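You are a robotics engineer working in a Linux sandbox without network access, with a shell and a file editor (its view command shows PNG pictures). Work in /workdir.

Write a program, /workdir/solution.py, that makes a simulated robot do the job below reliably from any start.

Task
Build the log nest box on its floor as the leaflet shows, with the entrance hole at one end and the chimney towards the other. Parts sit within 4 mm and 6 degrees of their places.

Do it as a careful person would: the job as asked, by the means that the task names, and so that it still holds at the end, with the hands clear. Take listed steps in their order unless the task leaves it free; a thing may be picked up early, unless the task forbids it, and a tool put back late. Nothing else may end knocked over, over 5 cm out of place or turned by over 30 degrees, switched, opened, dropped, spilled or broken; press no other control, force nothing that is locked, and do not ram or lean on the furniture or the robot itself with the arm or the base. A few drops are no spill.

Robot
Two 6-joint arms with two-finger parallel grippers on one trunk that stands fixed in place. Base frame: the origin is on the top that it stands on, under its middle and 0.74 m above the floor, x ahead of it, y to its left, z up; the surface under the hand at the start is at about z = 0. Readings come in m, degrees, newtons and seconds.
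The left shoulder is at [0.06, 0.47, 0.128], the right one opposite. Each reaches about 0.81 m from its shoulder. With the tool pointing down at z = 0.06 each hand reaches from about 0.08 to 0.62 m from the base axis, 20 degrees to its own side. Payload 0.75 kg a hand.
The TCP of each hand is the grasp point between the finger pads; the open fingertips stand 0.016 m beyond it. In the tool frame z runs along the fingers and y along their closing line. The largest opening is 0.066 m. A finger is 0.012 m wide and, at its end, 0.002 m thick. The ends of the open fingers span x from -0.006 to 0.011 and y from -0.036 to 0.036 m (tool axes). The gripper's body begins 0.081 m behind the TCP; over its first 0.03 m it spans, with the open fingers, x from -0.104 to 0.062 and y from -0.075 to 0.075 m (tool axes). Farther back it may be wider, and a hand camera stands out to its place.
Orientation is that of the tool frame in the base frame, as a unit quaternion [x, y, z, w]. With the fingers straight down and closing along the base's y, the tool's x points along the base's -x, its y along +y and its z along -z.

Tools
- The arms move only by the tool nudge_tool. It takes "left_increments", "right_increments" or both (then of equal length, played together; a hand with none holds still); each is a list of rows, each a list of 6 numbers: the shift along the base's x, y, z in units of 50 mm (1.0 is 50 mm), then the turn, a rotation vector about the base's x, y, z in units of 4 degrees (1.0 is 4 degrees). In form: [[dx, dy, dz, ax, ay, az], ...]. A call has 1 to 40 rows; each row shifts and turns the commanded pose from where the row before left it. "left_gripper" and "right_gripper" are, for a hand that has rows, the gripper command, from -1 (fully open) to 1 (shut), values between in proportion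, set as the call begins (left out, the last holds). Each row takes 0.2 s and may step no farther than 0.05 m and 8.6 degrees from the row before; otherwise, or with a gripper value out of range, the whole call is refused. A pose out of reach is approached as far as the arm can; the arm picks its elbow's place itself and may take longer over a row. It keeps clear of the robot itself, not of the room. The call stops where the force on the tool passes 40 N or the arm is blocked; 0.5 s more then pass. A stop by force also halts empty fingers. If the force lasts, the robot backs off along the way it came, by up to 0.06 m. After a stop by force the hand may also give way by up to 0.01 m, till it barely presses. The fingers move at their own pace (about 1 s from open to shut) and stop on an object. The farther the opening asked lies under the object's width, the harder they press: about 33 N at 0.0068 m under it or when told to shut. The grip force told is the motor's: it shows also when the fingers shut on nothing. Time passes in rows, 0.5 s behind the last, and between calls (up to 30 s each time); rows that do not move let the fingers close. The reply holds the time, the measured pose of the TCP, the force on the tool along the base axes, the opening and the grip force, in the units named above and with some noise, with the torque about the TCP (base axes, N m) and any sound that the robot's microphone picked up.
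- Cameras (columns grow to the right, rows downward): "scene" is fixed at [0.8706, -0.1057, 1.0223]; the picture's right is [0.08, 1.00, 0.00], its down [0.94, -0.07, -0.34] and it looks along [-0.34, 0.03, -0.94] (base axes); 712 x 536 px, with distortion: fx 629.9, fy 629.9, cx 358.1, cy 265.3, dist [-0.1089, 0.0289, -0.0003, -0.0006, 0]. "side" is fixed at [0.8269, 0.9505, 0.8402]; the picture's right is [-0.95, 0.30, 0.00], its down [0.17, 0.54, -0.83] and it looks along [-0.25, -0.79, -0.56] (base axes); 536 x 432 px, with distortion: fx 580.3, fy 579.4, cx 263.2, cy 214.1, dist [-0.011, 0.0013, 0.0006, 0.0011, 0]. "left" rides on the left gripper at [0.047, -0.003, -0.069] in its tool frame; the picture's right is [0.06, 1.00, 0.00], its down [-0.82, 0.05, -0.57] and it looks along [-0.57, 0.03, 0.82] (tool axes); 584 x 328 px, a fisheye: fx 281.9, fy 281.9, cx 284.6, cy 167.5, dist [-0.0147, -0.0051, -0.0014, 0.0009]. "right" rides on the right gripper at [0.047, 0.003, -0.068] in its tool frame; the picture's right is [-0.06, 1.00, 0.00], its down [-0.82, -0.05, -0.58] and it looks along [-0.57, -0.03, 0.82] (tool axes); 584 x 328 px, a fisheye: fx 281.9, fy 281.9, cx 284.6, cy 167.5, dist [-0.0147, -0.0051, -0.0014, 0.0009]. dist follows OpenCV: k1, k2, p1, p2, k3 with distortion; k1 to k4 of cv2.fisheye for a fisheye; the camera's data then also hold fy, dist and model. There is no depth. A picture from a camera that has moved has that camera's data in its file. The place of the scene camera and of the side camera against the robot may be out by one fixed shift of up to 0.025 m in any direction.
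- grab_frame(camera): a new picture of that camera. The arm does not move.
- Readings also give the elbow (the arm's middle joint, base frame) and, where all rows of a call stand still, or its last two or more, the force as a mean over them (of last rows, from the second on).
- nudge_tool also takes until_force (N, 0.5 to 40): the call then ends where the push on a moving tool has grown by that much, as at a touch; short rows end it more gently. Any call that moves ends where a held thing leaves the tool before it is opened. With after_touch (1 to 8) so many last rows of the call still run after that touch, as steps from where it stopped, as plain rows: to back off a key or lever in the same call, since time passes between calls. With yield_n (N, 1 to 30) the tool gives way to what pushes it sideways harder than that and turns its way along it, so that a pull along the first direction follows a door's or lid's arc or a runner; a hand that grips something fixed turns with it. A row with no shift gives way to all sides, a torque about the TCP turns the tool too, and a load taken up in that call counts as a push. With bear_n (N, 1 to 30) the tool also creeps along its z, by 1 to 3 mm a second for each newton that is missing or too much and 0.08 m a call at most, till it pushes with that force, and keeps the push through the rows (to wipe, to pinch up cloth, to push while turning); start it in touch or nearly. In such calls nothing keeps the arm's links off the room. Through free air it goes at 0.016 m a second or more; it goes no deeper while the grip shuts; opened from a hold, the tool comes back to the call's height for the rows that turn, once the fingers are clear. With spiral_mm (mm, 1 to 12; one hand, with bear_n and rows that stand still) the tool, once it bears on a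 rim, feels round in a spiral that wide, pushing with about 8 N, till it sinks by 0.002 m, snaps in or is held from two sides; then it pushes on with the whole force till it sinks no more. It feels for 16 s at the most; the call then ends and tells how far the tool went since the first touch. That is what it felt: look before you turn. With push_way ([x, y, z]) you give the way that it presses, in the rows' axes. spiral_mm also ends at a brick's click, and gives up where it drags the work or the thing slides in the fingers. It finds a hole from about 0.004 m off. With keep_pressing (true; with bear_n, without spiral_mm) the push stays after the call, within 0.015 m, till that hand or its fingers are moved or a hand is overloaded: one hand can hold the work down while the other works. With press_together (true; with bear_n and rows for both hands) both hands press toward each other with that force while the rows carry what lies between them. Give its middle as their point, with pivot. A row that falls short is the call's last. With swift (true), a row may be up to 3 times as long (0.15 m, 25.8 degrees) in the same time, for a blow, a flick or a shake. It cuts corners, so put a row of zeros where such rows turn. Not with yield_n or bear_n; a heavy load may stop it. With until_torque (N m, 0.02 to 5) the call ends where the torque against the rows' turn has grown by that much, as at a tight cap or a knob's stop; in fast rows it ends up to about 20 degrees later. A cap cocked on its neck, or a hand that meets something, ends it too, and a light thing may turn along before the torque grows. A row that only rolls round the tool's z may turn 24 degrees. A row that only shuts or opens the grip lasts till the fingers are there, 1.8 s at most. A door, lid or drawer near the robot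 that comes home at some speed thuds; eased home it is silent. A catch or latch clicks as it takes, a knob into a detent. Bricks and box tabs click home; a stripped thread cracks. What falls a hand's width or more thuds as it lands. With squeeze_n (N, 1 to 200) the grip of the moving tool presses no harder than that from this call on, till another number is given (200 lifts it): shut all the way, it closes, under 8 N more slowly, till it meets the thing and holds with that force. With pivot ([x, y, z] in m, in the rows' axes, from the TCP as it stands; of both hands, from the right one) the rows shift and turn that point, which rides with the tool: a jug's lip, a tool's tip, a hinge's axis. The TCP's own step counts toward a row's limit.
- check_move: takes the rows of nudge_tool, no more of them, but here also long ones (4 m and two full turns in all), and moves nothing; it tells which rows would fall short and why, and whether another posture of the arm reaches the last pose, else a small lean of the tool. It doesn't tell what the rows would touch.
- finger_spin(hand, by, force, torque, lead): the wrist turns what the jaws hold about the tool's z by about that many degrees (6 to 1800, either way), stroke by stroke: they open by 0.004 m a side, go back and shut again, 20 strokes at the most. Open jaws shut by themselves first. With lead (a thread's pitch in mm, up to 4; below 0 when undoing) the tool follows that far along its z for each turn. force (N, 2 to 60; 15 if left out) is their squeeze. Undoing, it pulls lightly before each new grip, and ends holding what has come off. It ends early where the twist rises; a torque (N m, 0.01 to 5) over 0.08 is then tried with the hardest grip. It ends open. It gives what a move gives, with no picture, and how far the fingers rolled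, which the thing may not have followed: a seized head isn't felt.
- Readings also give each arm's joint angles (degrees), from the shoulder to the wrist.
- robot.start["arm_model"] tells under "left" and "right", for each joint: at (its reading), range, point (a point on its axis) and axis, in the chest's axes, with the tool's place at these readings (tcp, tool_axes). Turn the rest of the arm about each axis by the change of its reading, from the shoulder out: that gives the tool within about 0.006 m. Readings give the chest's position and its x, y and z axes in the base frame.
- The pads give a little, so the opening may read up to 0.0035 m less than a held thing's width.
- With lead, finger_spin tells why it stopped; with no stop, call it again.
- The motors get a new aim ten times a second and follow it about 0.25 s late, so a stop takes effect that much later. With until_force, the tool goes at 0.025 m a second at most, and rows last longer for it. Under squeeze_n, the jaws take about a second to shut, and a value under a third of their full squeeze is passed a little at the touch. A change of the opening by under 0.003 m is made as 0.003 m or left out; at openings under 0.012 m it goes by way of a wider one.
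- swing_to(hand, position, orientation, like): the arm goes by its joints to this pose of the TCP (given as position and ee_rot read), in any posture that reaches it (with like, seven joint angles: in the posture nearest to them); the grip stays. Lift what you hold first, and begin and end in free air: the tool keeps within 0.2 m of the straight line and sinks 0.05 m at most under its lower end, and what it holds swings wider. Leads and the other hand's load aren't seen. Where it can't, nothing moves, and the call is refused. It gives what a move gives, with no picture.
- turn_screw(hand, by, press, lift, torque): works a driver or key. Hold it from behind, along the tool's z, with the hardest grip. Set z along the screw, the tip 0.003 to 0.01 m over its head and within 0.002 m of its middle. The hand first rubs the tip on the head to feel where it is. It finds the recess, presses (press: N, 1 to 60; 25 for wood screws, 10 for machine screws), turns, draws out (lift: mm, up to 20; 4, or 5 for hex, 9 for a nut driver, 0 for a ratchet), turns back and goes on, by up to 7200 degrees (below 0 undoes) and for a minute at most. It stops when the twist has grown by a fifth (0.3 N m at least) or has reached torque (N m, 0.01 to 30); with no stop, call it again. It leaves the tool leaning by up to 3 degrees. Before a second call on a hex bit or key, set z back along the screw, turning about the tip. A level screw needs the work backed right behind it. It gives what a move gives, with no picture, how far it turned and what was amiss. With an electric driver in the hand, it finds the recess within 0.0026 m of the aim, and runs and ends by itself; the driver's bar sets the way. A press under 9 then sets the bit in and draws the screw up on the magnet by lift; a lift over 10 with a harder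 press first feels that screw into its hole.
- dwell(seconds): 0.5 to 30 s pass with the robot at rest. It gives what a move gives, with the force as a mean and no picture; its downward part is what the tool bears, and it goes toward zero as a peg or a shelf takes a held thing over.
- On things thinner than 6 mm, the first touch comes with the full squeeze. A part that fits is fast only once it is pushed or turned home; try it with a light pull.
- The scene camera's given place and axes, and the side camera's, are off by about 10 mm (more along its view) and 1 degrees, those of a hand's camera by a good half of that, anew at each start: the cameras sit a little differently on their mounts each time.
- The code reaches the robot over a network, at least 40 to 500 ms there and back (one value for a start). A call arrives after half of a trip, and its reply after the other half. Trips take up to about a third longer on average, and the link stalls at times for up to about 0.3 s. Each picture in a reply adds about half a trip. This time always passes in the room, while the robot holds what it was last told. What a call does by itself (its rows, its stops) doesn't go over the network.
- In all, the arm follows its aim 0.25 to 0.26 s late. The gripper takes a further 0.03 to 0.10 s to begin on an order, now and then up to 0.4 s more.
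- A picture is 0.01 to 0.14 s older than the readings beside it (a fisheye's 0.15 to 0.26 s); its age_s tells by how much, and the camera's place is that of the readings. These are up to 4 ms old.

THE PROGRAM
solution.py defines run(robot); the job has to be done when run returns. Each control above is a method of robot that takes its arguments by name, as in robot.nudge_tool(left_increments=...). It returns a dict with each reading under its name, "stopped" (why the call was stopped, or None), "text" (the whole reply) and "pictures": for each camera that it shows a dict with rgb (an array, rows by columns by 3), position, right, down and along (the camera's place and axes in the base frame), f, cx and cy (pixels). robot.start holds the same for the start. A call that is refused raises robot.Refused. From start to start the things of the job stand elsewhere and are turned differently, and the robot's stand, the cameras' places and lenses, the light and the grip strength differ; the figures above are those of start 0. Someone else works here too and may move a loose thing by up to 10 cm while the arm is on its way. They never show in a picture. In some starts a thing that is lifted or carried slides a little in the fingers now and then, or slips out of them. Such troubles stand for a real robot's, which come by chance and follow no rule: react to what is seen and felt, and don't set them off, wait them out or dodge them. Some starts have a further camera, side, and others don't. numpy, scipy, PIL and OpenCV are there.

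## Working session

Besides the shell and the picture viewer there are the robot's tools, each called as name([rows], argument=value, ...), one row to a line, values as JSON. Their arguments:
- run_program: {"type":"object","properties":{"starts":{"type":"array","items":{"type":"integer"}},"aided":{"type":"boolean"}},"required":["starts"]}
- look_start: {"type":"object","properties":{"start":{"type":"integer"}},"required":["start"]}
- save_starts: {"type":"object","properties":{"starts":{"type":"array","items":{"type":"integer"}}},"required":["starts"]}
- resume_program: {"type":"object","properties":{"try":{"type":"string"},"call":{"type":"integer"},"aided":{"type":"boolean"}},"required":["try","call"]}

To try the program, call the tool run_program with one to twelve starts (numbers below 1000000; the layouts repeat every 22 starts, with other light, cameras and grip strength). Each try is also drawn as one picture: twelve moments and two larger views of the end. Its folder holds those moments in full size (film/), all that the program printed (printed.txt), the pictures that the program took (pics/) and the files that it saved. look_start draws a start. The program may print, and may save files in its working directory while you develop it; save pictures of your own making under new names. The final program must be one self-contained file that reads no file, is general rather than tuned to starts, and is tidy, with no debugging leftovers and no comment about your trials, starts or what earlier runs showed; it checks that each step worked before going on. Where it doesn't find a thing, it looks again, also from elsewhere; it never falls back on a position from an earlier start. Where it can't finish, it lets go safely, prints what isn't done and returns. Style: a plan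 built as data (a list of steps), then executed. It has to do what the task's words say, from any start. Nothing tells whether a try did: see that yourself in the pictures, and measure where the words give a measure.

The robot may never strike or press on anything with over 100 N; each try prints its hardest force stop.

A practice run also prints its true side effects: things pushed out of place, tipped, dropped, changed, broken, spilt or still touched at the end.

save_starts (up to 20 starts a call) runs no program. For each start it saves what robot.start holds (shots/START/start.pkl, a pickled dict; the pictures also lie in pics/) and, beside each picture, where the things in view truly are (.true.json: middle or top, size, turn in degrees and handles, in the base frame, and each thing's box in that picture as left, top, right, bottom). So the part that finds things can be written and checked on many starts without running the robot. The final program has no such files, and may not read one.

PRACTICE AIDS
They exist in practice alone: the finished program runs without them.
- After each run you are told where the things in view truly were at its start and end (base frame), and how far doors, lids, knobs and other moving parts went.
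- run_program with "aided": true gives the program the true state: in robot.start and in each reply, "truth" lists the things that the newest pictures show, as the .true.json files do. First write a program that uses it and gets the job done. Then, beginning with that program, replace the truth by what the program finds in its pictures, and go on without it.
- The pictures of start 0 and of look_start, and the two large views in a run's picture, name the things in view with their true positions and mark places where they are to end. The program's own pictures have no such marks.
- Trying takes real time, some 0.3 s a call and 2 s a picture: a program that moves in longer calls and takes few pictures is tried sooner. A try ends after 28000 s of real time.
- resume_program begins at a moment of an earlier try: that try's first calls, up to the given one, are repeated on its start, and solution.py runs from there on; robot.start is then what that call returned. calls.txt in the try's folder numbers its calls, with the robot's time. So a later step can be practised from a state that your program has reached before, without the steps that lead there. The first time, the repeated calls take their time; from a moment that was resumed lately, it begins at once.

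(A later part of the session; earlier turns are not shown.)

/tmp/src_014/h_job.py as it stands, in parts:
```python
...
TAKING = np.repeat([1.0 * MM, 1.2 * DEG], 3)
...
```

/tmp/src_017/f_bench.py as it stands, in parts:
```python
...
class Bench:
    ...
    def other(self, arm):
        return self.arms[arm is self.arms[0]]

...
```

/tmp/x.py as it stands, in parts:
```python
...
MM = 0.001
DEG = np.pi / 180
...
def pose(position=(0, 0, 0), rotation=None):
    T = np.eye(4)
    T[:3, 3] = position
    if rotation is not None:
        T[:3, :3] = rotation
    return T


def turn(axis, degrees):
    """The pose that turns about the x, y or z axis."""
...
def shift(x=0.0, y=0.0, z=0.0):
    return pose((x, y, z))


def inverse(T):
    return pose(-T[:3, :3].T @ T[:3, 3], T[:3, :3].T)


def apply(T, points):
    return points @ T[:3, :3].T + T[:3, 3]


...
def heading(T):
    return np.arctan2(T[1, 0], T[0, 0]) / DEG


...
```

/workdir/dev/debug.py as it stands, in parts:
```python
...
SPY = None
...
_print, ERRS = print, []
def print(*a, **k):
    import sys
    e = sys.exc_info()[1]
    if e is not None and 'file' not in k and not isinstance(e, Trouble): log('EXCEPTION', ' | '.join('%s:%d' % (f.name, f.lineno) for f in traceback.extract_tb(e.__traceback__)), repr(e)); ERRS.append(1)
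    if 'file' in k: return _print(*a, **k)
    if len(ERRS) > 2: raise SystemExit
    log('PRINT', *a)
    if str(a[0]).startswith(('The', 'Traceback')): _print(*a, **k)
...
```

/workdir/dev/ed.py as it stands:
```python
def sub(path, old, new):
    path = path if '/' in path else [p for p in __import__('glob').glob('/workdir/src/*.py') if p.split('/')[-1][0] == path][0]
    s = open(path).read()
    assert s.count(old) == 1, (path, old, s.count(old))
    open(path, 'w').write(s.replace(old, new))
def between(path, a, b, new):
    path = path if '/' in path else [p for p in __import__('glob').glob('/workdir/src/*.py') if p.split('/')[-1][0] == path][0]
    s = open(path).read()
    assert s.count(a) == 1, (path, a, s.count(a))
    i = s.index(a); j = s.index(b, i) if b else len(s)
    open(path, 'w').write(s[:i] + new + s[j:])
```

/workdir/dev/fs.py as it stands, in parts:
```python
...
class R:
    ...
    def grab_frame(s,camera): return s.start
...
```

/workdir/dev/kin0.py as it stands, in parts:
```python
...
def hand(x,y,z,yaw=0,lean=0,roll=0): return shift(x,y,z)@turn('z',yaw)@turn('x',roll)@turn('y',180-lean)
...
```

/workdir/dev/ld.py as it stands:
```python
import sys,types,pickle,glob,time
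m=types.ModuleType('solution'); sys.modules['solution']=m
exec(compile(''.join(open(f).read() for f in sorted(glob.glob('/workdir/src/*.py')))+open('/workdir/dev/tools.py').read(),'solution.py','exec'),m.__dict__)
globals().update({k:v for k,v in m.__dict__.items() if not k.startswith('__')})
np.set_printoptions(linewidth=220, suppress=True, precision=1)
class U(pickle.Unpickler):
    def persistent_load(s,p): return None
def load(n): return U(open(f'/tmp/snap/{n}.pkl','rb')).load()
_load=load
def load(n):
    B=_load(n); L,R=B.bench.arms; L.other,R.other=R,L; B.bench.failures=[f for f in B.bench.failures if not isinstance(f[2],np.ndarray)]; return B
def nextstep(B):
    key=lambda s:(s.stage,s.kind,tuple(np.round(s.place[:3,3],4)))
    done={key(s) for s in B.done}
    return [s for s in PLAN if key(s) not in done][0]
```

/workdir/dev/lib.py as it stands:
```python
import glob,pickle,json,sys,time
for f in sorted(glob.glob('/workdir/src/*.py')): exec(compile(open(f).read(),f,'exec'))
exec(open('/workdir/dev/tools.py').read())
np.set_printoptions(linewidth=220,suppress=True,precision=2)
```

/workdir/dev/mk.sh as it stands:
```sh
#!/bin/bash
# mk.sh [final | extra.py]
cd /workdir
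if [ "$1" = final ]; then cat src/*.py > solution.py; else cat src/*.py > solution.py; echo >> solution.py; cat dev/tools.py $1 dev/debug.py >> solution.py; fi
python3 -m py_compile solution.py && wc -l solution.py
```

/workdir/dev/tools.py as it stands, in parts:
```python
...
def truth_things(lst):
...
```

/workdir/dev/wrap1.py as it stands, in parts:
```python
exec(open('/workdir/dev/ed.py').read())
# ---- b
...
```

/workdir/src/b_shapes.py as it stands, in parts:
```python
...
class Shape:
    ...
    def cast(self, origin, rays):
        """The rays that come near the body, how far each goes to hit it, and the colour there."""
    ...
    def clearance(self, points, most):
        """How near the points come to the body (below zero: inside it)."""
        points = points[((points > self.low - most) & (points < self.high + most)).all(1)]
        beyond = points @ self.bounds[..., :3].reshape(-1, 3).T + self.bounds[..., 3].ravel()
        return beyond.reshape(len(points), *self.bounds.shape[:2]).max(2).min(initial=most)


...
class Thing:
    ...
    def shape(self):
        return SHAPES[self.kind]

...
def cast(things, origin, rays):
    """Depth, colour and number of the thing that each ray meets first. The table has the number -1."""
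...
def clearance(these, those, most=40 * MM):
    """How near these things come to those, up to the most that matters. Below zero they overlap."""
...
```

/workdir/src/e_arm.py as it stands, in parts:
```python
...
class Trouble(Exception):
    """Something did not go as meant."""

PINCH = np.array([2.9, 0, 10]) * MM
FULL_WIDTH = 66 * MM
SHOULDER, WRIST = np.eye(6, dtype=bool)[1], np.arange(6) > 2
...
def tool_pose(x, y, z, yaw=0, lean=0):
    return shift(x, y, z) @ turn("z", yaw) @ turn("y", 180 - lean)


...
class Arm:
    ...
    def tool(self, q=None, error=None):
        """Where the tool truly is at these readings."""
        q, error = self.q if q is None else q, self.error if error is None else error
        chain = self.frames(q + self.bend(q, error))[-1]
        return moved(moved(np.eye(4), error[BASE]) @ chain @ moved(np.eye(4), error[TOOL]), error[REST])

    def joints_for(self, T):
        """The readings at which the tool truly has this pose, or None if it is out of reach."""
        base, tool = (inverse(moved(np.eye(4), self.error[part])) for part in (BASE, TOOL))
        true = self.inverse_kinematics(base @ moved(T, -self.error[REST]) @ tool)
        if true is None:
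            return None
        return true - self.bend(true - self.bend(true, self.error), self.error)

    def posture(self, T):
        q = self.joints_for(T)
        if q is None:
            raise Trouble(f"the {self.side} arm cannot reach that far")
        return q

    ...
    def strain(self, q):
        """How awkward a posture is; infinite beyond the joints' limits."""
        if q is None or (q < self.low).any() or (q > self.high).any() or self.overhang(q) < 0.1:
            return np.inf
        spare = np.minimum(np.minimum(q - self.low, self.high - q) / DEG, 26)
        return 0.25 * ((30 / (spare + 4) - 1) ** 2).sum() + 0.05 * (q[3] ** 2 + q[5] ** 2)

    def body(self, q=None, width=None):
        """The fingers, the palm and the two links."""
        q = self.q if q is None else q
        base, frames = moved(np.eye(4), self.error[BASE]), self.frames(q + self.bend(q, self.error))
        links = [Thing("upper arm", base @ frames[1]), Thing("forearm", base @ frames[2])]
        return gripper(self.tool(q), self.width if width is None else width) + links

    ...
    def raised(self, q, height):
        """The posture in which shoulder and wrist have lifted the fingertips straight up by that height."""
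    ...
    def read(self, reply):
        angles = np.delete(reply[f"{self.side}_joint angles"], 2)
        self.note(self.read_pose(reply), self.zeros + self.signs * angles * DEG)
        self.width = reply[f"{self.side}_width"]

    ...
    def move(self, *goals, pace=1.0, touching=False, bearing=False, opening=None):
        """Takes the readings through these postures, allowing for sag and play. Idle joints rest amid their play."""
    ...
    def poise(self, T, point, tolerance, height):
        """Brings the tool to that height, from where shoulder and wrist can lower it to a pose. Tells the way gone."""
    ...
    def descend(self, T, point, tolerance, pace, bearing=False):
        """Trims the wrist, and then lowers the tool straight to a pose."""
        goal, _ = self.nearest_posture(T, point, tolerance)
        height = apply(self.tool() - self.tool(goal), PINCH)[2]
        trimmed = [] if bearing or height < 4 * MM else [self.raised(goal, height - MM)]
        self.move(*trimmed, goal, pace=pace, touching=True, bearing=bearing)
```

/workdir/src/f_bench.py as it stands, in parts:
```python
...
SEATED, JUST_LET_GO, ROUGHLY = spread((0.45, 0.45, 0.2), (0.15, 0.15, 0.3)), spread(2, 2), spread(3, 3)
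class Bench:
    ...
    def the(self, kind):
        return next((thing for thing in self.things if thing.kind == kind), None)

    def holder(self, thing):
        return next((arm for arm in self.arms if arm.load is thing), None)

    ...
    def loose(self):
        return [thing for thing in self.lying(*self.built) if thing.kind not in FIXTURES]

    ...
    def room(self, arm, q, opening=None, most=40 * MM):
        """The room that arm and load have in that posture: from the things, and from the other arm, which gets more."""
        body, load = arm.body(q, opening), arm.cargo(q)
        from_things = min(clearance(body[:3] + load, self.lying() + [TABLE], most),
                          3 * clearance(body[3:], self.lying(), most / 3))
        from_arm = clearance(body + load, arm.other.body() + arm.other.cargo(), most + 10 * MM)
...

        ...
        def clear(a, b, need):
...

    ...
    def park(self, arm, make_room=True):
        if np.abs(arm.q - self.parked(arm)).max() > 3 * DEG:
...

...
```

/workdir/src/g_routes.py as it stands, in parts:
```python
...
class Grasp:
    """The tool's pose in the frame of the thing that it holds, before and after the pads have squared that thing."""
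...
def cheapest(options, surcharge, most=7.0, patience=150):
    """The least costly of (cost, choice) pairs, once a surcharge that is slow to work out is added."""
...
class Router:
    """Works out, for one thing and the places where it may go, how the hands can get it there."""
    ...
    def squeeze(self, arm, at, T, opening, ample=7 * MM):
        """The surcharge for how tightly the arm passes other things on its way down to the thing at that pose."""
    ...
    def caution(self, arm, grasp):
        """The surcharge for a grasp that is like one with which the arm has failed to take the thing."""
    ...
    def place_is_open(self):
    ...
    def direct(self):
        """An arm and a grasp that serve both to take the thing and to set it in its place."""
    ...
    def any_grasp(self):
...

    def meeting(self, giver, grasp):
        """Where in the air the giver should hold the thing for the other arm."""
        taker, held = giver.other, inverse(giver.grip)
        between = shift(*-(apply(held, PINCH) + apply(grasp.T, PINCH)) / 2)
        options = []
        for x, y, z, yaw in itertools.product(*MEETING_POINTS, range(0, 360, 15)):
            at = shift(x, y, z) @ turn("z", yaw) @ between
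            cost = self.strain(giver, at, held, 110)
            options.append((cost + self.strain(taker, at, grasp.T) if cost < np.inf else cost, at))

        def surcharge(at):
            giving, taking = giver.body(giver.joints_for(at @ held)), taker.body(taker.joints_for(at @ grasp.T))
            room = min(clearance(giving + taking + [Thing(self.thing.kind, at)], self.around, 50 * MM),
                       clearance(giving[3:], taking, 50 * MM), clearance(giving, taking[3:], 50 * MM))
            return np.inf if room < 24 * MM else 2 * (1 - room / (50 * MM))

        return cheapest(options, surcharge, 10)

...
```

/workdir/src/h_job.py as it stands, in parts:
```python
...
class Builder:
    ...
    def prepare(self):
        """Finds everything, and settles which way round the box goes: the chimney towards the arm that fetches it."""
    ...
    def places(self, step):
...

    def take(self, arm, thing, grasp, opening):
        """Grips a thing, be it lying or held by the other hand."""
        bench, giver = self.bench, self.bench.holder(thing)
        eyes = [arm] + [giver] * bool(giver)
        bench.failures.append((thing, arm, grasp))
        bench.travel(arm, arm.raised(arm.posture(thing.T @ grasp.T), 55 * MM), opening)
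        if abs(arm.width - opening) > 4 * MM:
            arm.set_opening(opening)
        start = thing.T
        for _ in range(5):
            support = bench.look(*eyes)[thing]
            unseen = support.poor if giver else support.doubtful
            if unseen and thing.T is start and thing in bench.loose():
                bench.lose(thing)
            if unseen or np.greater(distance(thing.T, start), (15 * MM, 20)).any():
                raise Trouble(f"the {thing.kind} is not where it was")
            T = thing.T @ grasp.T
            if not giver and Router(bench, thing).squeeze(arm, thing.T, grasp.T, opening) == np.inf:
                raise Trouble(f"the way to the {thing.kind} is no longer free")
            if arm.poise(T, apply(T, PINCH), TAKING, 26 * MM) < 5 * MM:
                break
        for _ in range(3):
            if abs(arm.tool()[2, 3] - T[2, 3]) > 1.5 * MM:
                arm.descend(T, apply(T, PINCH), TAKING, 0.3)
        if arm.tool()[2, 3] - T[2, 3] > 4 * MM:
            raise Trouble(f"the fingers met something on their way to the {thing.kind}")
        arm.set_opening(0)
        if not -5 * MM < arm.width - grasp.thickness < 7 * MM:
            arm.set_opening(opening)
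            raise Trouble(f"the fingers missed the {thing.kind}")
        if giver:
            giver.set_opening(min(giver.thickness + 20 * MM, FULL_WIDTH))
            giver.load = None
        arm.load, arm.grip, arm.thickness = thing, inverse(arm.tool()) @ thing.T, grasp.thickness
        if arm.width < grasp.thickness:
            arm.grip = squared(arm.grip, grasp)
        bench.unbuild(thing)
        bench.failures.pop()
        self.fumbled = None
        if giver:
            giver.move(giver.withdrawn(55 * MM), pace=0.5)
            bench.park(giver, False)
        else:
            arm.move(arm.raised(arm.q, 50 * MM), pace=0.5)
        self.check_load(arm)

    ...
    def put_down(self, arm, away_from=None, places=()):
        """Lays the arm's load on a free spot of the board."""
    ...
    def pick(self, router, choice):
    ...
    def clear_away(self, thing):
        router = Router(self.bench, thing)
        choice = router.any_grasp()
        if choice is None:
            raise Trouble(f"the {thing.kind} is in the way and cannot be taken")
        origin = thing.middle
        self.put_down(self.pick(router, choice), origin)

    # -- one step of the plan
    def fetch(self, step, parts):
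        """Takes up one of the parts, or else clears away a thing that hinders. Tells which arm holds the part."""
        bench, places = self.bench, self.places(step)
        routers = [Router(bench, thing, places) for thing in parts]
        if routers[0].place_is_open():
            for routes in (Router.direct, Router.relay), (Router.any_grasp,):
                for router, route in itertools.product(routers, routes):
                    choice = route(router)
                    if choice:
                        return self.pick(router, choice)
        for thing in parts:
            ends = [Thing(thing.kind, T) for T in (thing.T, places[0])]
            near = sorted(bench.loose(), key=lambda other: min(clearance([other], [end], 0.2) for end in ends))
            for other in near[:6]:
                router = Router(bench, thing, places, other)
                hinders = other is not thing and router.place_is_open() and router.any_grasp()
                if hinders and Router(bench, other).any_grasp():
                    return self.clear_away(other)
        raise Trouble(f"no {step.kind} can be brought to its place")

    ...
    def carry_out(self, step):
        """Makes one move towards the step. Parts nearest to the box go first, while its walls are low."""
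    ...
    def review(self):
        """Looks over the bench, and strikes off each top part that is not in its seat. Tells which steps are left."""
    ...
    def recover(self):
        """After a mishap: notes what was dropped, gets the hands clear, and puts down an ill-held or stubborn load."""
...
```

```bash
cd /workdir; export OMP_NUM_THREADS=1; cat > dev/p1.py <<'E'
exec(open('/workdir/dev/ld.py').read())
import glob,os
for f in sorted(glob.glob('/tmp/snap/02*.pkl')):
    n=os.path.basename(f)[:-4]
    try:
        B=load(n); b=B.bench
        print(n,len(B.done),[a.load and a.load.kind for a in b.arms],[t.kind for t in b.loose()][:5], (b.the('floor').T[:3,3]*1e3).round(), heading(b.the('floor').T).round())
    except Exception as e: print(n,'x',e)
E
python3 dev/p1.py; tail -32 runs/024_start162/calls.txt | cut -c1-150; cat dev/fake.py; cat dev/debug.py
```

```text
020_start114_26 1 [None, None] ['roof', 'log', 'log', 'log', 'log'] [432. -65.  12.] -180.0
020_start114_30 1 [None, None] ['roof', 'log', 'log', 'log', 'log'] [432. -64.  12.] -180.0
020_start117_68 2 [None, None] ['roof', 'log', 'log', 'log', 'log'] [439. -74.  12.] -180.0
020_start117_70 2 [None, None] ['roof', 'log', 'log', 'log', 'log'] [440. -74.  12.] -180.0
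020_start117_72 2 [None, None] ['roof', 'log', 'log', 'log', 'log'] [441. -74.  12.] -180.0
020_start117_77 2 [None, 'log'] ['roof', 'log', 'log', 'log', 'log'] [441. -75.  12.] -180.0
020_start117_82 2 [None, 'log'] ['roof', 'log', 'log', 'log', 'log'] [440. -74.  12.] -180.0
020_start121_584 15 [None, None] ['roof', 'chimney', 'ridge pole'] [432. -72.  12.] 91.0
020_start121_625 15 ['ridge pole', None] ['roof', 'chimney'] [432. -73.  12.] 91.0
020_start121_660 15 ['ridge pole', None] ['roof', 'chimney'] [432. -72.  12.] 91.0
020_start121_664 15 ['ridge pole', None] ['roof', 'chimney'] [432. -72.  12.] 91.0
020_start121_714 15 ['ridge pole', None] ['roof', 'chimney'] [432. -72.  12.] 91.0
020_start121_743 15 ['ridge pole', None] ['roof', 'chimney'] [432. -72.  12.] 91.0
020_start121_846 15 ['ridge pole', None] ['roof', 'chimney'] [432. -72.  12.] 91.0
020_start121_850 15 ['ridge pole', None] ['roof', 'chimney'] [432. -72.  12.] 91.0
022_start130_649 17 ['chimney', None] [] [467. -52.  12.] -179.0
022_start130_653 17 ['chimney', None] [] [467. -52.  12.] -179.0
022_start130_657 17 ['chimney', None] [] [466. -52.  12.] -179.0
023_start147_273 7 [None, 'log'] ['roof', 'log', 'log', 'log', 'log'] [410. -60.  12.] 180.0
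023_start147_278 7 [None, 'log'] ['roof', 'log', 'log', 'log', 'log'] [410. -60.  12.] 179.0
023_start147_281 7 [None, 'log'] ['roof', 'log', 'log', 'log', 'log'] [410. -60.  12.] 180.0
023_start147_287 7 [None, 'log'] ['roof', 'log', 'log', 'log', 'log'] [410. -60.  12.] 179.0
023_start147_810 17 ['chimney', None] [] [410. -60.  12.] 179.0
023_start147_815 17 ['chimney', None] [] [410. -60.  12.] 179.0
023_start147_822 17 ['chimney', None] [] [410. -61.  12.] 179.0
023_start147_830 17 ['chimney', None] [] [410. -60.  12.] 179.0
529 1113.9 s grab_frame
530 1114.6 s grab_frame
531 1118.5 s nudge_tool
532 1120.8 s nudge_tool
533 1121.3 s grab_frame
534 1122.0 s grab_frame
535 1122.7 s grab_frame
536 1125.4 s grab_frame
537 1136.4 s nudge_tool
538 1136.9 s grab_frame
539 1139.2 s nudge_tool
540 1140.8 s nudge_tool
541 1142.4 s nudge_tool
542 1144.0 s nudge_tool
543 1144.5 s grab_frame
544 1146.2 s grab_frame
545 1159.3 s nudge_tool
546 1164.9 s nudge_tool
547 1165.4 s grab_frame
548 1171.3 s nudge_tool
549 1171.8 s grab_frame
550 1184.5 s nudge_tool
551 1185.0 s grab_frame
552 1192.1 s grab_frame
553 1199.8 s grab_frame
554 1207.0 s grab_frame
555 1214.2 s grab_frame
556 1221.4 s grab_frame
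557 1228.1 s grab_frame
558 1233.9 s grab_frame
559 1240.5 s grab_frame
560 1246.5 s grab_frame
# kinematic stand-in for planner tests: no pictures
exec(open('/workdir/dev/lib.py').read())
class Fake:
    class Refused(Exception): pass
    def __init__(s,n):
        s.start=pickle.load(open(f'/workdir/shots/{n}/start.pkl','rb')); s.r=dict(s.start); s.n=0; s.t=0
        s.T={h:pose(s.r[h+'_position'],Rotation.from_quat(s.r[h+'_ee_rot']).as_matrix()) for h in('left','right')}
        s.arm={h:Arm(s,h) for h in s.T}
    def nudge_tool(s,**k):
        s.n+=1
        for h in s.T:
            for row in k.get(h+'_increments',[]):
                row=np.array(row); assert np.linalg.norm(row[:3])<=1 and np.linalg.norm(row[3:])*4<=8.6; s.T[h]=moved(s.T[h],row*np.repeat([.05,4*DEG],3)); s.t+=.2
            s.r[h+'_position']=s.T[h][:3,3]; s.r[h+'_ee_rot']=Rotation.from_matrix(s.T[h][:3,:3]).as_quat()
            a=s.arm[h]; s.r[h+'_joint angles']=np.insert((a.inverse_kinematics(s.T[h])-a.zeros)*a.signs/DEG,2,0)
            if h+'_gripper' in k: s.r[h+'_width']=.033*(1-k[h+'_gripper'])
        s.t+=.5
        return s.r
    def grab_frame(s,camera): return s.start


# ================================================================ development only
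import pickle, time, traceback, os
np.set_printoptions(linewidth=220, suppress=True, precision=1)
TRUTH = {}
class Spy:
    def __init__(s, robot):
        s.robot, s.start, s.Refused, s.n, s.tape, s.t = robot, robot.start, robot.Refused, 0, [], 0
        s.truth = robot.start.get('truth')
    def __getattr__(s, name):
        def call(**k):
            r = getattr(s.robot, name)(**k); s.n += 1; s.t = r.get('time', s.t)
            if r.get('truth'): s.truth = r['truth']
            q = {a: b for a, b in r.items() if a != 'text'}
            if q.get('pictures'): q['pictures'] = {c: {**p, 'rgb': None} for c, p in q['pictures'].items()}
            s.tape.append((name, k, q))
            if r.get('stopped'): log('STOPPED', r['stopped'], r.get('text', '')[:300])
            return r
        return call
SPY = None
def log(*a):
    with open('log.txt', 'a') as f: print('[%d %.0fs]' % (SPY.n, SPY.t), *a, file=f)
_adjust = Bench.adjust
def adjust(self, views, above=None):
    pred = {a: v.T for a, v in views.items()}; grips = {a: a.grip for a in views if a.load}; old = {t: t.T for t in self.things}
    t = time.process_time(); sup = _adjust(self, views, above)
    s = ' +S' if above else ''
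    for a, v in views.items():
        s += ' %s %d/%d d%s' % (a.side[0], sup[v].found, sup[v].expected, six(gap(v.T @ inverse(a.mount), pred[a] @ inverse(a.mount))))
        if a in grips: s += ' load %d/%d g%s' % (sup[a.load].found, sup[a.load].expected, six(gap(a.grip, grips[a])))
    if self.the('floor'): s += ' floor %d/%d' % (sup[self.the('floor')].found, sup[self.the('floor')].expected)
    for th in self.things:
        if sup[th].poor: s += ' POOR %s %d/%d w%.2f' % (th.kind, sup[th].found, sup[th].expected, sup[th].weakest)
        elif not self.holder(th) and distance(th.T, old[th])[0] > .003: s += ' MOVED %s %s' % (th.kind, six(gap(th.T, old[th])))
    log('look', s, '%.1fs' % (time.process_time() - t))
    os.makedirs('ov', exist_ok=True); k = len(os.listdir('ov'))
    cv2.imwrite('ov/%04d_%02d.jpg' % (SPY.n, k % 100), np.hstack([overlay(v, self.things, 1.)[::-1, ::-1] for v in views.values()]))
    return sup
Bench.adjust = adjust
_move = Arm.move
def move(self, *goals, **k):
    q0 = self.q; _move(self, *goals, **k)
    log('  move', self.side[0], len(goals), np.array2string((goals[-1] - q0) / DEG, precision=1), 'err', np.array2string((self.q - goals[-1]) / DEG, precision=2))
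Arm.move = move
def traced(cls, name):
    f = getattr(cls, name, None)
    if f is None: return
    def g(self, *a, **k):
        log('>', name, *[getattr(x, 'side', None) or getattr(x, 'kind', None) or (x if isinstance(x, str) else '') for x in a]); return f(self, *a, **k)
    setattr(cls, name, g)
for n in 'lose calibrate park peer hunt'.split(): traced(Bench, n)
_glance = Bench.glance
def glance(self, camera='scene'):
    old = {t: t.T for t in self.things}; _glance(self, camera)
    os.makedirs('ov', exist_ok=True); cv2.imwrite('ov/%04d_g.jpg' % SPY.n, overlay(self.overview, self.things, 1.))
    log('glance', camera, *['%s %s %s' % ('NEW' if t not in old else 'RELOCATED', t.kind, t.T[:3, 3] * 1e3) for t in self.things if t not in old or t.T is not old[t]], *['MISSING %s' % k for k in self.missing if self.missing[k]])
Bench.glance = glance
def report(bench, only=None):
    if not SPY.truth: return
    tr = truth_things(SPY.truth); f = bench.the('floor'); tf = [t for t in tr if t.kind == 'floor']
    if not tf: return
    F = min((tf[0].T, tf[0].T @ turn('z', 180)), key=lambda T: distance(T, f.T)[1])
    for t in tr:
        c = [x for x in bench.things if x.kind[-3:] == t.kind[-3:]]
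        if not c: continue
        rel = inverse(F) @ t.T
        if np.abs(rel[:2, 3]).max() > .075: continue
        x = min(c, key=lambda x: np.linalg.norm((inverse(f.T) @ x.T - rel)[:3, 3])); e = inverse(f.T) @ x.T
        if only in (None, x): log('   truth', t.kind, rel[:3, 3] * 1e3, t.raw['tilt'], 'est err', six(min((gap(e @ turn('z', a), rel) for a in (0, 180)), key=lambda g: abs(g[5]))))
for n in 'take set_in put_down let_go watch clear_away recover centre'.split(): traced(Builder, n)
_misfit = misfit
def misfit(thing, seat):
    m = _misfit(thing, seat)
    if thing not in BUILDER.done.values() or np.abs(m).max() > .002: log('misfit', thing.kind, m.mean(0) * 1e3, 'dz %.1f' % ((m[0, 2] - m[1, 2]) * 1e3))
    return m
_init = Builder.__init__
def init(self, robot):
    global BUILDER
    BUILDER = self; _init(self, robot)
Builder.__init__ = init
_open = Arm.set_opening
def set_opening(self, opening, **k):
    _open(self, opening, **k); log('  opening', self.side[0], '%.1f -> %.1f' % (opening * 1e3, self.width * 1e3))
Arm.set_opening = set_opening
_lower = Builder.lower
def lower(self, arm, T, *r, **k):
    if r: return _lower(self, arm, T, *r)
    offs = lambda: np.array2string(((apply(arm.load.T, JOINTS) - apply(T, JOINTS)) @ T[:3, :3] * 1e3).ravel(), precision=1)
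    a = offs(); _lower(self, arm, T, **k); log('LOWER', arm.load.kind, a, '->', offs())
Builder.lower = lower
_rub = Builder.rub
def rub(self, arm, T):
    n = SPY.n; z = arm.load.T[2, 3]; r = _rub(self, arm, T); log('RUB', arm.load.kind, SPY.n - n, r or None, 'sank %.1f' % ((z - arm.load.T[2, 3]) * 1e3)); return r
Builder.rub = rub
_carry = Builder.carry_out
def carry_out(self, step):
    log('=== STEP', step.stage, step.kind, step.place[:3, 3] * 1e3); t = time.process_time()
    try: _carry(self, step)
    except Trouble as e: log('TROUBLE', e); raise
    log('=== END', step in self.done, 'cpu %.0f' % (time.process_time() - t))
    if SPY.truth and step in self.done:
        SPY.grab_frame(camera='scene'); report(self.bench, self.done[step])
    pickle.dump((SPY.start, SPY.tape), open('tape.pkl', 'wb'))
Builder.carry_out = carry_out
_print, ERRS = print, []
def print(*a, **k):
    import sys
    e = sys.exc_info()[1]
    if e is not None and 'file' not in k and not isinstance(e, Trouble): log('EXCEPTION', ' | '.join('%s:%d' % (f.name, f.lineno) for f in traceback.extract_tb(e.__traceback__)), repr(e)); ERRS.append(1)
    if 'file' in k: return _print(*a, **k)
    if len(ERRS) > 2: raise SystemExit
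    log('PRINT', *a)
    if str(a[0]).startswith(('The', 'Traceback')): _print(*a, **k)
_examine = Bench.examine
def examine(self, thing):
    T = thing.T; r = _examine(self, thing); log('examine', thing.kind, r, six(gap(thing.T, T)), 'at', thing.middle * 1e3, 'zz', thing.T[2, :3] * 10); return r
Bench.examine = examine
_tell = Bench.tell_apart
def tell_apart(self, thing, views):
    e = dict(self.evidence); k = thing.kind; T = thing.T; _tell(self, thing, views)
    if e != self.evidence: log('evidence', k, {m: round(float(v), 2) for m, v in self.evidence.items()}, 'FLIP' * bool(k != thing.kind or distance(T, thing.T)[1] > 90))
Bench.tell_apart = tell_apart
START = int(os.getcwd().split('start')[-1]) if 'start' in os.getcwd() else 0
DICE, DROPS = np.random.default_rng(START), []
_travel = Bench.travel
def travel(self, arm, goal, opening=None, make_room=True):
    if 500000 <= START < 600000 and arm.load and len(DROPS) < 5 and DICE.random() < .2:
        way = self.way(arm, goal, opening)
        if way and self.apart(arm, goal) > .035:
            way = [arm.q] + way; k = int(np.argmax([np.abs(b - a)[[0, 2, 5]].sum() for a, b in zip(way, way[1:])]))
            arm.move(*way[1:k + 1], way[k] + DICE.uniform(.1, 1) * (way[k + 1] - way[k]))
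            DROPS.append(1); log('HOOK DROP', arm.load.kind, arm.load.middle * 1e3)
            arm.set_opening(min(arm.thickness + .012, FULL_WIDTH)); arm.set_opening(0); raise Trouble('hook drop')
    return _travel(self, arm, goal, opening, make_room)
Bench.travel = travel
_run = run
def run(robot):
    global SPY
    SPY = Spy(robot)
    try: _run(SPY); SPY.grab_frame(camera='scene'); report(BUILDER.bench)
    except SystemExit: _print('exceptions')
    except Exception: print(traceback.format_exc()[-900:]); log(traceback.format_exc())
    pickle.dump((robot.start, SPY.tape), open('tape.pkl', 'wb'))
```

```bash
cd /workdir; export OMP_NUM_THREADS=1; cat > dev/p2.py <<'E'
exec(open('/workdir/dev/ld.py').read())
def scene(yaw,fx=.44,fy=-.07):
    B=load('020_start121_584'); b=B.bench; b.failures=[]
    F=b.the('floor'); M=shift(fx,fy,.012)@turn('z',yaw)@inverse(F.T)
    for t in b.built: t.T=M@t.T
    return B,b
if __name__=='__main__':
  for yaw in (180,90):
    B,b=scene(yaw); pole=b.the('ridge pole'); step=nextstep(B)
    if yaw==180: print([(t.kind,(t.T[:3,3]*1e3).round(),round(heading(t.T))) for t in b.things if t not in b.built])
    for y in (36,45,55,65,75,85):
        row=[]
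        for x in (380,412,440,470,500):
            pole.T=shift(x*MM,y*MM,.0196)@turn('z',6 if y>40 else 0); t=time.time()
            r=Router(b,pole,B.places(step)); d=r.direct(); a=d or r.any_grasp()
            if a:
                arm,g=a; p=apply(g.T,PINCH); z=g.T[:3,2]
                row.append('%s%s o%d l%d c%d'%('D' if d else 'a',arm.side[0],round(p[0]*1e3),round(np.arctan2(z[0],-z[2])/DEG),round(np.arcsin(z[1])/DEG)))
            else: row.append('-')
        print(yaw,y,' | '.join('%-18s'%s for s in row),flush=True)
E
time python3 dev/p2.py
```

```text
[('board', array([515., -78.,   0.]), 179), ('roof', array([448., 254.,  12.]), -180), ('leaflet', array([290., -30.,   0.]), -3), ('chimney', array([578., 256.,  30.]), -62), ('ridge pole', array([446., 115.,  20.]), -1)]
180 36 -                  | -                  | -                  | -                  | -                 
180 45 -                  | -                  | -                  | -                  | -                 
180 55 al o-24 l30 c0     | al o12 l0 c-12     | al o0 l0 c-12      | -                  | -                 
180 65 al o-24 l30 c0     | al o12 l0 c-12     | al o0 l0 c-12      | al o-24 l0 c-12    | al o36 l0 c-12    
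180 75 al o-24 l30 c0     | al o12 l0 c-12     | al o-12 l0 c-12    | al o-24 l0 c-12    | al o36 l0 c-12    
180 85 al o0 l-30 c0      | al o12 l-10 c0     | al o0 l0 c0        | al o0 l0 c-12      | al o0 l0 c-12     
90 36 -                  | -                  | -                  | -                  | -                 
90 45 -                  | -                  | -                  | -                  | -                 
90 55 al o-24 l30 c0     | ar o-36 l40 c0     | -                  | -                  | -                 
90 65 al o-24 l30 c0     | al o12 l0 c-12     | al o0 l0 c-12      | al o-24 l0 c-12    | al o36 l0 c-12    
90 75 Dl o0 l-40 c0      | al o12 l0 c-12     | al o-12 l0 c-12    | al o-24 l0 c-12    | al o36 l0 c-12    
90 85 Dl o-12 l-40 c0    | al o0 l-10 c0      | al o0 l0 c0        | al o0 l0 c-12      | al o0 l0 c-12     
real	1m24.079s
user	1m23.904s
sys	0m0.056s
```

```bash
cd /workdir; export OMP_NUM_THREADS=1; cp -r src dev/src024; cat dev/ed.py; cat > /tmp/e1.py <<'E'
exec(open('/workdir/dev/ed.py').read())
sub('e','''PINCH = np.array([2.9, 0, 10]) * MM
''','''PINCH, TIP = np.array([(2.9, 0, 10), (2.9, 0, 16)]) * MM
''')
sub('g','''    def meeting(self, giver, grasp):''','''    def drag(self):
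        """An arm, a touch of its shut fingertips on top of the thing, and a shift that draws it away from the box."""
        floor, at, above = self.bench.the("floor"), self.thing.T, self.thing.middle + (0, 0, 1)
        sides = [floor.T @ turn("z", degrees) for degrees in range(0, 360, 90)]
        side = max(sides, key=lambda T: T[:3, 0] @ (above - floor.middle))
        top = above - (0, 0, *cast([self.thing], above, np.array([(0, 0, -1.0)]))[0])
        ways = [pose(40 * MM * (side @ turn("z", degrees))[:3, 0]) for degrees in (0, -45, 45)]
        others = [other for other in self.around if other.kind != "board"]
        ways = [way for way in ways if clearance([Thing(self.thing.kind, way @ at)], others, 5 * MM) > 4 * MM]
        options = []
        for yaw, lean, roll in itertools.product(range(0, 360, 20), (15, 30, 45), range(0, 360, 30)):
            T = inverse(at) @ tool_pose(*top, yaw, lean) @ turn("z", roll) @ pose(-TIP)
            touch = Grasp(T, T, 0, 0)
            for arm, way in itertools.product(self.bench.arms, ways[:1]):
                cost = max(self.strain(arm, at, T), self.strain(arm, way @ at, T))
                options.append((cost + self.caution(arm, touch), (arm, touch, way)))

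        def surcharge(choice):
            arm, touch, way = choice
            return max(self.squeeze(arm, T, touch.T, 0) for T in (at, way @ at))

        return cheapest(options, surcharge, 12, 600)

    def meeting(self, giver, grasp):''')
E
python3 /tmp/e1.py; cat > dev/p3.py <<'E'
__name__='x'; exec(open('/workdir/dev/p2.py').read())
def show(r):
    t=time.time(); a=r.drag()
    if not a: return '-'
    arm,g,w=a; tool=r.thing.T@g.T; z=tool[:3,2]
    return '%s t%d az%d c%.1f r%.0f %.0fs'%(arm.side[0],round(np.arccos(-z[2])/DEG),round(np.arctan2(-z[1],-z[0])/DEG),r.strain(arm,r.thing.T,g.T),1e3*r.bench.room(arm,arm.joints_for(tool),0)[0]*0+1e3*clearance(arm.body(arm.joints_for(tool),0),[t for t in r.around if t.kind!='board']),time.time()-t)
yaw=int(sys.argv[1])
B,b=scene(yaw); pole=b.the('ridge pole'); step=nextstep(B)
for side in (90,0,-90,180):
  for d in (106,120):
    row=[]
    for u in (-50,-20,20,50):
        pole.T=shift(.44,-.07,.0196)@turn('z',side)@shift(d*MM,u*MM)@turn('z',90)
        row.append(show(Router(b,pole,B.places(step))))
    print(yaw,side,d,' | '.join('%-26s'%s for s in row),flush=True)
E
python3 dev/p3.py 180 > /tmp/o1 & python3 dev/p3.py 90 > /tmp/o2; wait; cat /tmp/o1 /tmp/o2
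```

```text
def sub(path, old, new):
    path = path if '/' in path else [p for p in __import__('glob').glob('/workdir/src/*.py') if p.split('/')[-1][0] == path][0]
    s = open(path).read()
    assert s.count(old) == 1, (path, old, s.count(old))
    open(path, 'w').write(s.replace(old, new))
def between(path, a, b, new):
    path = path if '/' in path else [p for p in __import__('glob').glob('/workdir/src/*.py') if p.split('/')[-1][0] == path][0]
    s = open(path).read()
    assert s.count(a) == 1, (path, a, s.count(a))
    i = s.index(a); j = s.index(b, i) if b else len(s)
    open(path, 'w').write(s[:i] + new + s[j:])
180 90 106 l t30 az80 c0.4 r9 2s      | l t30 az100 c0.2 r9 2s     | l t30 az80 c0.3 r8 2s      | l t30 az100 c0.2 r9 2s    
180 90 120 l t30 az60 c0.4 r21 1s     | l t30 az60 c0.3 r17 2s     | l t30 az120 c0.2 r13 3s    | l t30 az140 c0.3 r15 3s   
180 0 106 -                          | -                          | -                          | -                         
180 0 120 -                          | -                          | -                          | -                         
180 -90 106 r t30 az-80 c0.2 r10 1s    | r t30 az-100 c0.2 r10 1s   | r t30 az-60 c0.2 r9 1s     | r t30 az-60 c0.2 r8 1s    
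180 -90 120 r t30 az-100 c0.2 r18 1s   | r t30 az-80 c0.2 r20 1s    | r t30 az-100 c0.2 r20 1s   | r t15 az-80 c0.1 r14 1s   
180 180 106 -                          | -                          | -                          | -                         
180 180 120 -                          | -                          | -                          | -                         
90 90 106 l t30 az100 c0.2 r9 1s     | l t30 az100 c0.2 r7 2s     | l t30 az80 c0.4 r8 2s      | l t30 az80 c0.4 r9 2s     
90 90 120 l t15 az80 c0.2 r13 1s     | l t15 az120 c0.3 r12 2s    | l t15 az60 c0.3 r12 2s     | l t15 az120 c0.2 r10 3s   
90 0 106 -                          | -                          | -                          | -                         
90 0 120 r t45 az-80 c0.7 r6 1s     | -                          | -                          | -                         
90 -90 106 r t30 az-80 c0.2 r10 1s    | r t30 az-60 c0.3 r10 1s    | r t30 az-100 c0.2 r10 1s   | r t30 az-80 c0.2 r10 1s   
90 -90 120 r t30 az-100 c0.2 r18 1s   | r t30 az-80 c0.2 r18 1s    | r t30 az-100 c0.2 r17 1s   | r t30 az-60 c0.2 r16 1s   
90 180 106 -                          | -                          | -                          | -                         
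90 180 120 -                          | -                          | -                          | -                         
```

```bash
cd /workdir; export OMP_NUM_THREADS=1; cat > /tmp/e2.py <<'E'
exec(open('/workdir/dev/ed.py').read())
between('g','''    def drag(self):''','''    def meeting(self, giver, grasp):''','''    def touch(self, spot, way):
        """An arm and a touch of its shut fingertips over that spot of the thing, which it can keep up along a way."""
        ends, above = (self.thing.T, pose(way) @ self.thing.T), spot + (0, 0, 1)
        top = above - (0, 0, *cast([self.thing], above, np.array([(0, 0, -1.0)]))[0])
        options = []
        for yaw, lean, roll in itertools.product(range(0, 360, 20), (15, 30, 45), range(0, 360, 30)):
            T = inverse(self.thing.T) @ tool_pose(*top, yaw, lean) @ turn("z", roll) @ pose(-TIP)
            touch = Grasp(T, T, 0, 0)
            options += [(max(self.strain(arm, at, T) for at in ends) + self.caution(arm, touch), (arm, touch))
                        for arm in self.bench.arms]
        return cheapest(options, lambda choice: max(self.squeeze(choice[0], at, choice[1].T, 0) for at in ends), 8, 600)

    def drag(self):
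        """An arm, a touch and a way with which to draw the thing off from the box, or by its end along the box."""
        thing, floor = self.thing, self.bench.the("floor")
        away, axis = thing.middle - floor.middle, thing.T[:3, 0]
        side = max((floor.T @ turn("z", degrees) for degrees in range(0, 360, 90)), key=lambda T: T[:3, 0] @ away)
        others = [other for other in self.around if other.kind != "board" and other not in self.bench.built]
        for ahead in sorted(((side @ turn("z", degrees))[:3, 0] for degrees in range(-90, 91, 45)), key=(-away).dot):
            way = ahead * (40 + 40 * abs(axis @ ahead)) * MM
            spot = thing.middle + axis * (axis @ ahead) * max(0, thing.shape.high[0] - 25 * MM)
            choice = clearance([Thing(thing.kind, pose(way) @ thing.T)], others) > 4 * MM and self.touch(spot, way)
            if choice:
                return *choice, way
        return None

''')
E
python3 /tmp/e2.py; sed -i "s/    return '%s t%d az%d/    return '(%d,%d) '%tuple(w[:2]*1e3)+'%s t%d az%d/; s/%-26s/%-36s/" dev/p3.py
python3 dev/p3.py 180 > /tmp/o1 & python3 dev/p3.py 90 > /tmp/o2; wait; cat /tmp/o1 /tmp/o2; grep -n "def lay" -A22 src/d_finding.py
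```

```text
180 90 106 (48,48) l t45 az80 c0.6 r9 2s        | (0,40) l t30 az100 c0.2 r9 2s        | (0,40) l t30 az80 c0.3 r8 2s         | (0,40) l t30 az100 c0.2 r9 2s       
180 90 120 (48,48) l t30 az80 c0.4 r17 1s       | (0,40) l t30 az60 c0.3 r17 2s        | (0,40) l t30 az120 c0.2 r13 3s       | (0,40) l t30 az140 c0.3 r15 3s      
180 0 106 (48,-48) r t30 az-80 c0.2 r5 1s      | (0,-80) r t30 az-60 c1.5 r7 3s       | -                                    | (48,48) l t45 az100 c0.4 r4 1s      
180 0 120 (48,-48) r t30 az-100 c0.2 r12 1s    | (48,-48) r t45 az-80 c0.7 r8 2s      | -                                    | (48,48) l t45 az100 c0.5 r10 1s     
180 -90 106 (0,-40) r t30 az-80 c0.2 r10 1s      | (0,-40) r t30 az-100 c0.2 r10 1s     | (0,-40) r t30 az-60 c0.2 r9 1s       | (48,-48) r t30 az-100 c0.2 r10 1s   
180 -90 120 (0,-40) r t30 az-100 c0.2 r18 1s     | (0,-40) r t30 az-80 c0.2 r20 1s      | (0,-40) r t30 az-100 c0.2 r20 1s     | (48,-48) r t30 az-100 c0.2 r23 1s   
180 180 106 (0,80) l t30 az100 c0.2 r8 3s        | -                                    | (0,-80) r t30 az-120 c2.1 r4 2s      | (0,-80) r t30 az-100 c0.2 r8 1s     
180 180 120 (0,80) l t15 az80 c0.1 r9 2s         | -                                    | (0,-80) r t15 az-140 c0.1 r8 2s      | (0,-80) r t30 az-80 c0.2 r12 1s     
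90 90 106 (48,48) l t30 az120 c0.2 r8 1s       | (0,40) l t30 az100 c0.2 r7 2s        | (0,40) l t30 az80 c0.4 r8 3s         | (0,40) l t30 az80 c0.4 r9 3s        
90 90 120 (48,48) l t30 az100 c0.2 r10 1s      | (0,40) l t15 az120 c0.3 r12 2s       | (0,40) l t15 az60 c0.3 r12 3s        | (0,40) l t15 az120 c0.2 r10 3s      
90 0 106 (48,-48) r t30 az-80 c0.2 r5 2s      | (0,-80) r t30 az-60 c1.5 r7 4s       | -                                    | (48,48) l t45 az100 c0.4 r4 1s      
90 0 120 (48,-48) r t30 az-100 c0.2 r12 1s    | (48,-48) r t45 az-80 c0.7 r8 2s      | -                                    | (48,48) l t45 az100 c0.5 r9 1s      
90 -90 106 (0,-40) r t30 az-80 c0.2 r10 1s      | (0,-40) r t30 az-60 c0.3 r10 1s      | (0,-40) r t30 az-100 c0.2 r10 1s     | (48,-48) r t30 az-100 c0.2 r10 1s   
90 -90 120 (0,-40) r t30 az-100 c0.2 r18 1s     | (0,-40) r t30 az-80 c0.2 r18 1s      | (0,-40) r t30 az-100 c0.2 r17 1s     | (48,-48) r t30 az-100 c0.2 r24 1s   
90 180 106 (0,80) l t15 az120 c0.1 r5 3s        | (0,80) l t15 az160 c0.1 r4 3s        | (0,-80) r t30 az-120 c2.1 r4 2s      | (0,-80) r t30 az-100 c0.2 r8 1s     
90 180 120 (0,80) l t15 az80 c0.1 r10 2s        | (0,80) l t15 az100 c0.1 r4 3s        | (0,-80) r t15 az-140 c0.1 r8 2s      | (0,-80) r t15 az-120 c0.1 r13 1s    
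35:def lay(thing, board):
36-    """Lowers a thing on to the board or the table. Tells whether it is sure to lie level there."""
37-    corners = apply(thing.T, thing.shape.corners)
38-    on_board = np.zeros(9, bool)
39-    if board is not None and thing.kind != "board":
40-        local = apply(inverse(board.T), np.vstack([corners, thing.middle]))
41-        on_board = (np.abs(local[:, :2]) < board.shape.high[:2]).all(1)
42-    thing.T = shift(z=BOARD_TOP * on_board[-1] + FEET.get(thing.kind, 0) - corners[:, 2].min()) @ thing.T
43-    level = on_board.all() or not on_board.any() or thing.kind in ("floor", "leaflet")
44-    thing.doubt = spread((10, 10, 0.3), (0.15, 0.15, 5)) if level else spread((10, 10, 3), (2, 2, 5))
45-    return level
46-
47-
48-def probes(kind, rest):
49-    """Groups of points on a lying thing that show one colour, and groups beside it that lack its main colour."""
50-    thing = Thing(kind, rest)
51-    corners = apply(rest, thing.shape.corners)
52-    low, high = corners.min(0), corners.max(0)
53-    xs, ys = (np.linspace(a + 4 * MM, b - 4 * MM, int(np.clip((b - a) / (6 * MM), 3, 25)) | 1)
54-              for a, b in zip(low[:2], high[:2]))
55-    eye = np.array([0, 0, 100.0])
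56-    rays = unit(np.array([(x, y, 0) for x in xs for y in ys]) - eye)
57-    depth, colours, owner = cast([thing], eye, rays)
```

```bash
cd /workdir; export OMP_NUM_THREADS=1; cat > /tmp/e3.py <<'E'
exec(open('/workdir/dev/ed.py').read())
sub('h','''    def take(self, arm, thing, grasp, opening):
        """Grips a thing, be it lying or held by the other hand."""
''','''    def approach(self, arm, thing, grasp, opening):
        """Lines the fingers up over a thing, be it lying or held by the other hand. Gives the tool's pose at it."""
''')
sub('h','''            if arm.poise(T, apply(T, PINCH), TAKING, 26 * MM) < 5 * MM:
                break
        for _ in range(3):
''','''            if arm.poise(T, apply(T, PINCH), TAKING, 26 * MM) < 5 * MM:
                break
        return T

    def draw_out(self, thing, arm, touch, way):
        """Presses the shut fingertips on a thing that lies too near the box to be gripped, and slides it away."""
        T = shift(z=-6 * MM) @ self.approach(arm, thing, touch, 0)
        arm.descend(T, apply(T, TIP), TAKING, 0.15)
        start = arm.tool()
        arm.move(arm.posture(pose(way) @ T), pace=0.1, touching=True, bearing=True)
        thing.T, thing.doubt = shift(*apply(arm.tool() - start, TIP)[:2]) @ thing.T, thing.doubt + ROUGHLY
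        arm.move(arm.raised(arm.q, 55 * MM), pace=0.5)
        self.bench.park(arm)

    def take(self, arm, thing, grasp, opening):
        bench, giver = self.bench, self.bench.holder(thing)
        T = self.approach(arm, thing, grasp, opening)
        for _ in range(3):
''')
sub('h','''        choice = router.any_grasp()
        if choice is None:
            raise Trouble(f"the {thing.kind} is in the way and cannot be taken")
        origin = thing.middle
        self.put_down(self.pick(router, choice), origin)
''','''        choice, origin = router.any_grasp(), thing.middle
        if choice:
            return self.put_down(self.pick(router, choice), origin)
        drag = router.drag()
        if drag is None:
            raise Trouble(f"the {thing.kind} is in the way and cannot be taken")
        return self.draw_out(thing, *drag)
''')
between('h','''        for thing in parts:
            ends =''','''        raise Trouble(f"no {step.kind} can be brought''','''        for means in Router.any_grasp, Router.drag:
            for thing in parts:
                ends = [Thing(thing.kind, T) for T in (thing.T, places[0])]
                near = sorted(bench.loose(), key=lambda other: min(clearance([other], [end], 0.2) for end in ends))
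                for other in near[:6]:
                    router = Router(bench, thing, places, other)
                    if router.place_is_open() and means(router):
                        if other is thing or Router(bench, other).any_grasp():
                            return self.clear_away(other)
''')
E
python3 /tmp/e3.py; sed -n '/def fetch/,/def deliver/p' src/h_job.py; cat dev/tools.py | head -60
```

```text
    def fetch(self, step, parts):
        """Takes up one of the parts, or else clears away a thing that hinders. Tells which arm holds the part."""
        bench, places = self.bench, self.places(step)
        routers = [Router(bench, thing, places) for thing in parts]
        if routers[0].place_is_open():
            for routes in (Router.direct, Router.relay), (Router.any_grasp,):
                for router, route in itertools.product(routers, routes):
                    choice = route(router)
                    if choice:
                        return self.pick(router, choice)
        for means in Router.any_grasp, Router.drag:
            for thing in parts:
                ends = [Thing(thing.kind, T) for T in (thing.T, places[0])]
                near = sorted(bench.loose(), key=lambda other: min(clearance([other], [end], 0.2) for end in ends))
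                for other in near[:6]:
                    router = Router(bench, thing, places, other)
                    if router.place_is_open() and means(router):
                        if other is thing or Router(bench, other).any_grasp():
                            return self.clear_away(other)
        raise Trouble(f"no {step.kind} can be brought to its place")

    def deliver(self, step, arm):
KIND={'nest box floor':'floor','notched log':'log'}
def truth_things(lst):
    out=[]
    for t in lst:
        k=KIND.get(t['name'],t['name'])
        if k not in SHAPES: continue
        T=pose(t['centre'])@turn('z',t['yaw']+(90 if k in('floor','ridge pole') else 0))
        if k=='floor': T=T@shift(z=-.015)
        if 'gable' in k: T[2,3]=t['foot_top_z'][0]
        out.append(Thing(k,T)); out[-1].raw=t
    return out
def overlay(view,things,scale=1.5,reach=2,gamma=.7,blind=None):
    im=(255*np.clip(view.image[...,::-1]/255,0,1)**gamma).astype(np.uint8); im=cv2.resize(im,None,fx=scale,fy=scale,interpolation=cv2.INTER_CUBIC)
    if things:
        L=view.outline(things,3,None,*([blind] if blind else [])); o,t=view.measure(L,reach)
        for p,a,b in zip(L.pixel,o,t): cv2.circle(im,tuple(np.round(((p+.5)*scale-.5)*16).astype(int)),10,(0,255,0) if b>0 and abs(a)<1.2 else (255,255,0) if b>0 else (255,0,255),-1,cv2.LINE_AA,4)
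    return im
def tile(ims,nc,path='/workdir/v/a.png'):
    h=max(i.shape[0] for i in ims); w=max(i.shape[1] for i in ims); ims=[np.pad(i,((0,h-i.shape[0]),(0,w-i.shape[1]),(0,0))) for i in ims]
    while len(ims)%nc: ims.append(ims[0]*0)
    cv2.imwrite(path,np.vstack([np.hstack(ims[i:i+nc]) for i in range(0,len(ims),nc)]))
def six(g): return g*([1e3]*3+[1/DEG]*3)
```

```bash
cd /workdir; export OMP_NUM_THREADS=1; cat > dev/wrap_drag.py <<'E'

def _true(kind, near):
    SPY.grab_frame(camera='scene')
    return min((t for t in truth_things(SPY.truth) if t.kind == kind), key=lambda t: np.linalg.norm(t.middle - near))
def _build(self):
    b = self.bench; self.prepare()
    for _ in range(2):
        self.carry_out(self.review()[0])
    self.review()
    pole = b.the('ridge pole'); lg = min((t for t in b.loose() if t.kind == 'log'), key=lambda t: np.linalg.norm(t.middle - (.64, -.07, 0)))
    jobs = [(pole, (0, -40), 0), (pole, (0, -30), 0), (pole, None, 0), (pole, (45, 0), 50), (lg, (-40, 0), 0), (lg, (0, 50), -55), (lg, (0, -50), -55)]
    for th, way, along in jobs:
        try:
            th = min((t for t in b.loose() if t.kind == th.kind), key=lambda t: np.linalg.norm(t.middle - th.middle))
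            r = Router(b, th)
            if way is None: c = r.drag()
            else:
                way = np.array([*way, 0]) * MM; ax = th.T[:3, 0] * np.sign(th.T[:3, 0] @ (1, -1, 0)); c = r.touch(th.middle + ax * along * MM, way); c = c and (*c, way)
            if not c: _print('no touch', th.kind, way); continue
            t0 = _true(th.kind, th.middle); n = len(SPY.tape); z = (th.T @ c[1].T)[:3, 2]
            self.draw_out(th, *c); t1 = _true(th.kind, th.middle)
            F = [np.array(q[c[0].side + '_contact_force']) for name, k, q in SPY.tape[n:] if name == 'nudge_tool']
            _print(th.kind, c[0].side, 'tilt %.0f' % (np.arccos(-z[2]) / DEG), 'way', c[2][:2] * 1e3, 'went', (t1.middle - t0.middle) * 1e3, 'yaw %.0f' % (heading(t1.T) - heading(t0.T)), 'tilt', t1.raw['tilt'], 'F', *[f.round() for f in F[-5:-1]])
            b.failures.clear(); self.review()
        except Trouble as e:
            _print('trouble', e); self.recover(); self.review()
    return []
Builder.build = _build
E
bash dev/mk.sh dev/wrap_drag.py; timeout 500 python3 dev/u8.py 15 2>&1 | tail -2
```

```text
2524 solution.py
11 True ['Lchi(584,339) o0 l0 c50 w49'] 2.5s 210 453
15 left 0 {'pick': 17, 'hand': 2, 'near14': 1} cpu 55 sim 453
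```

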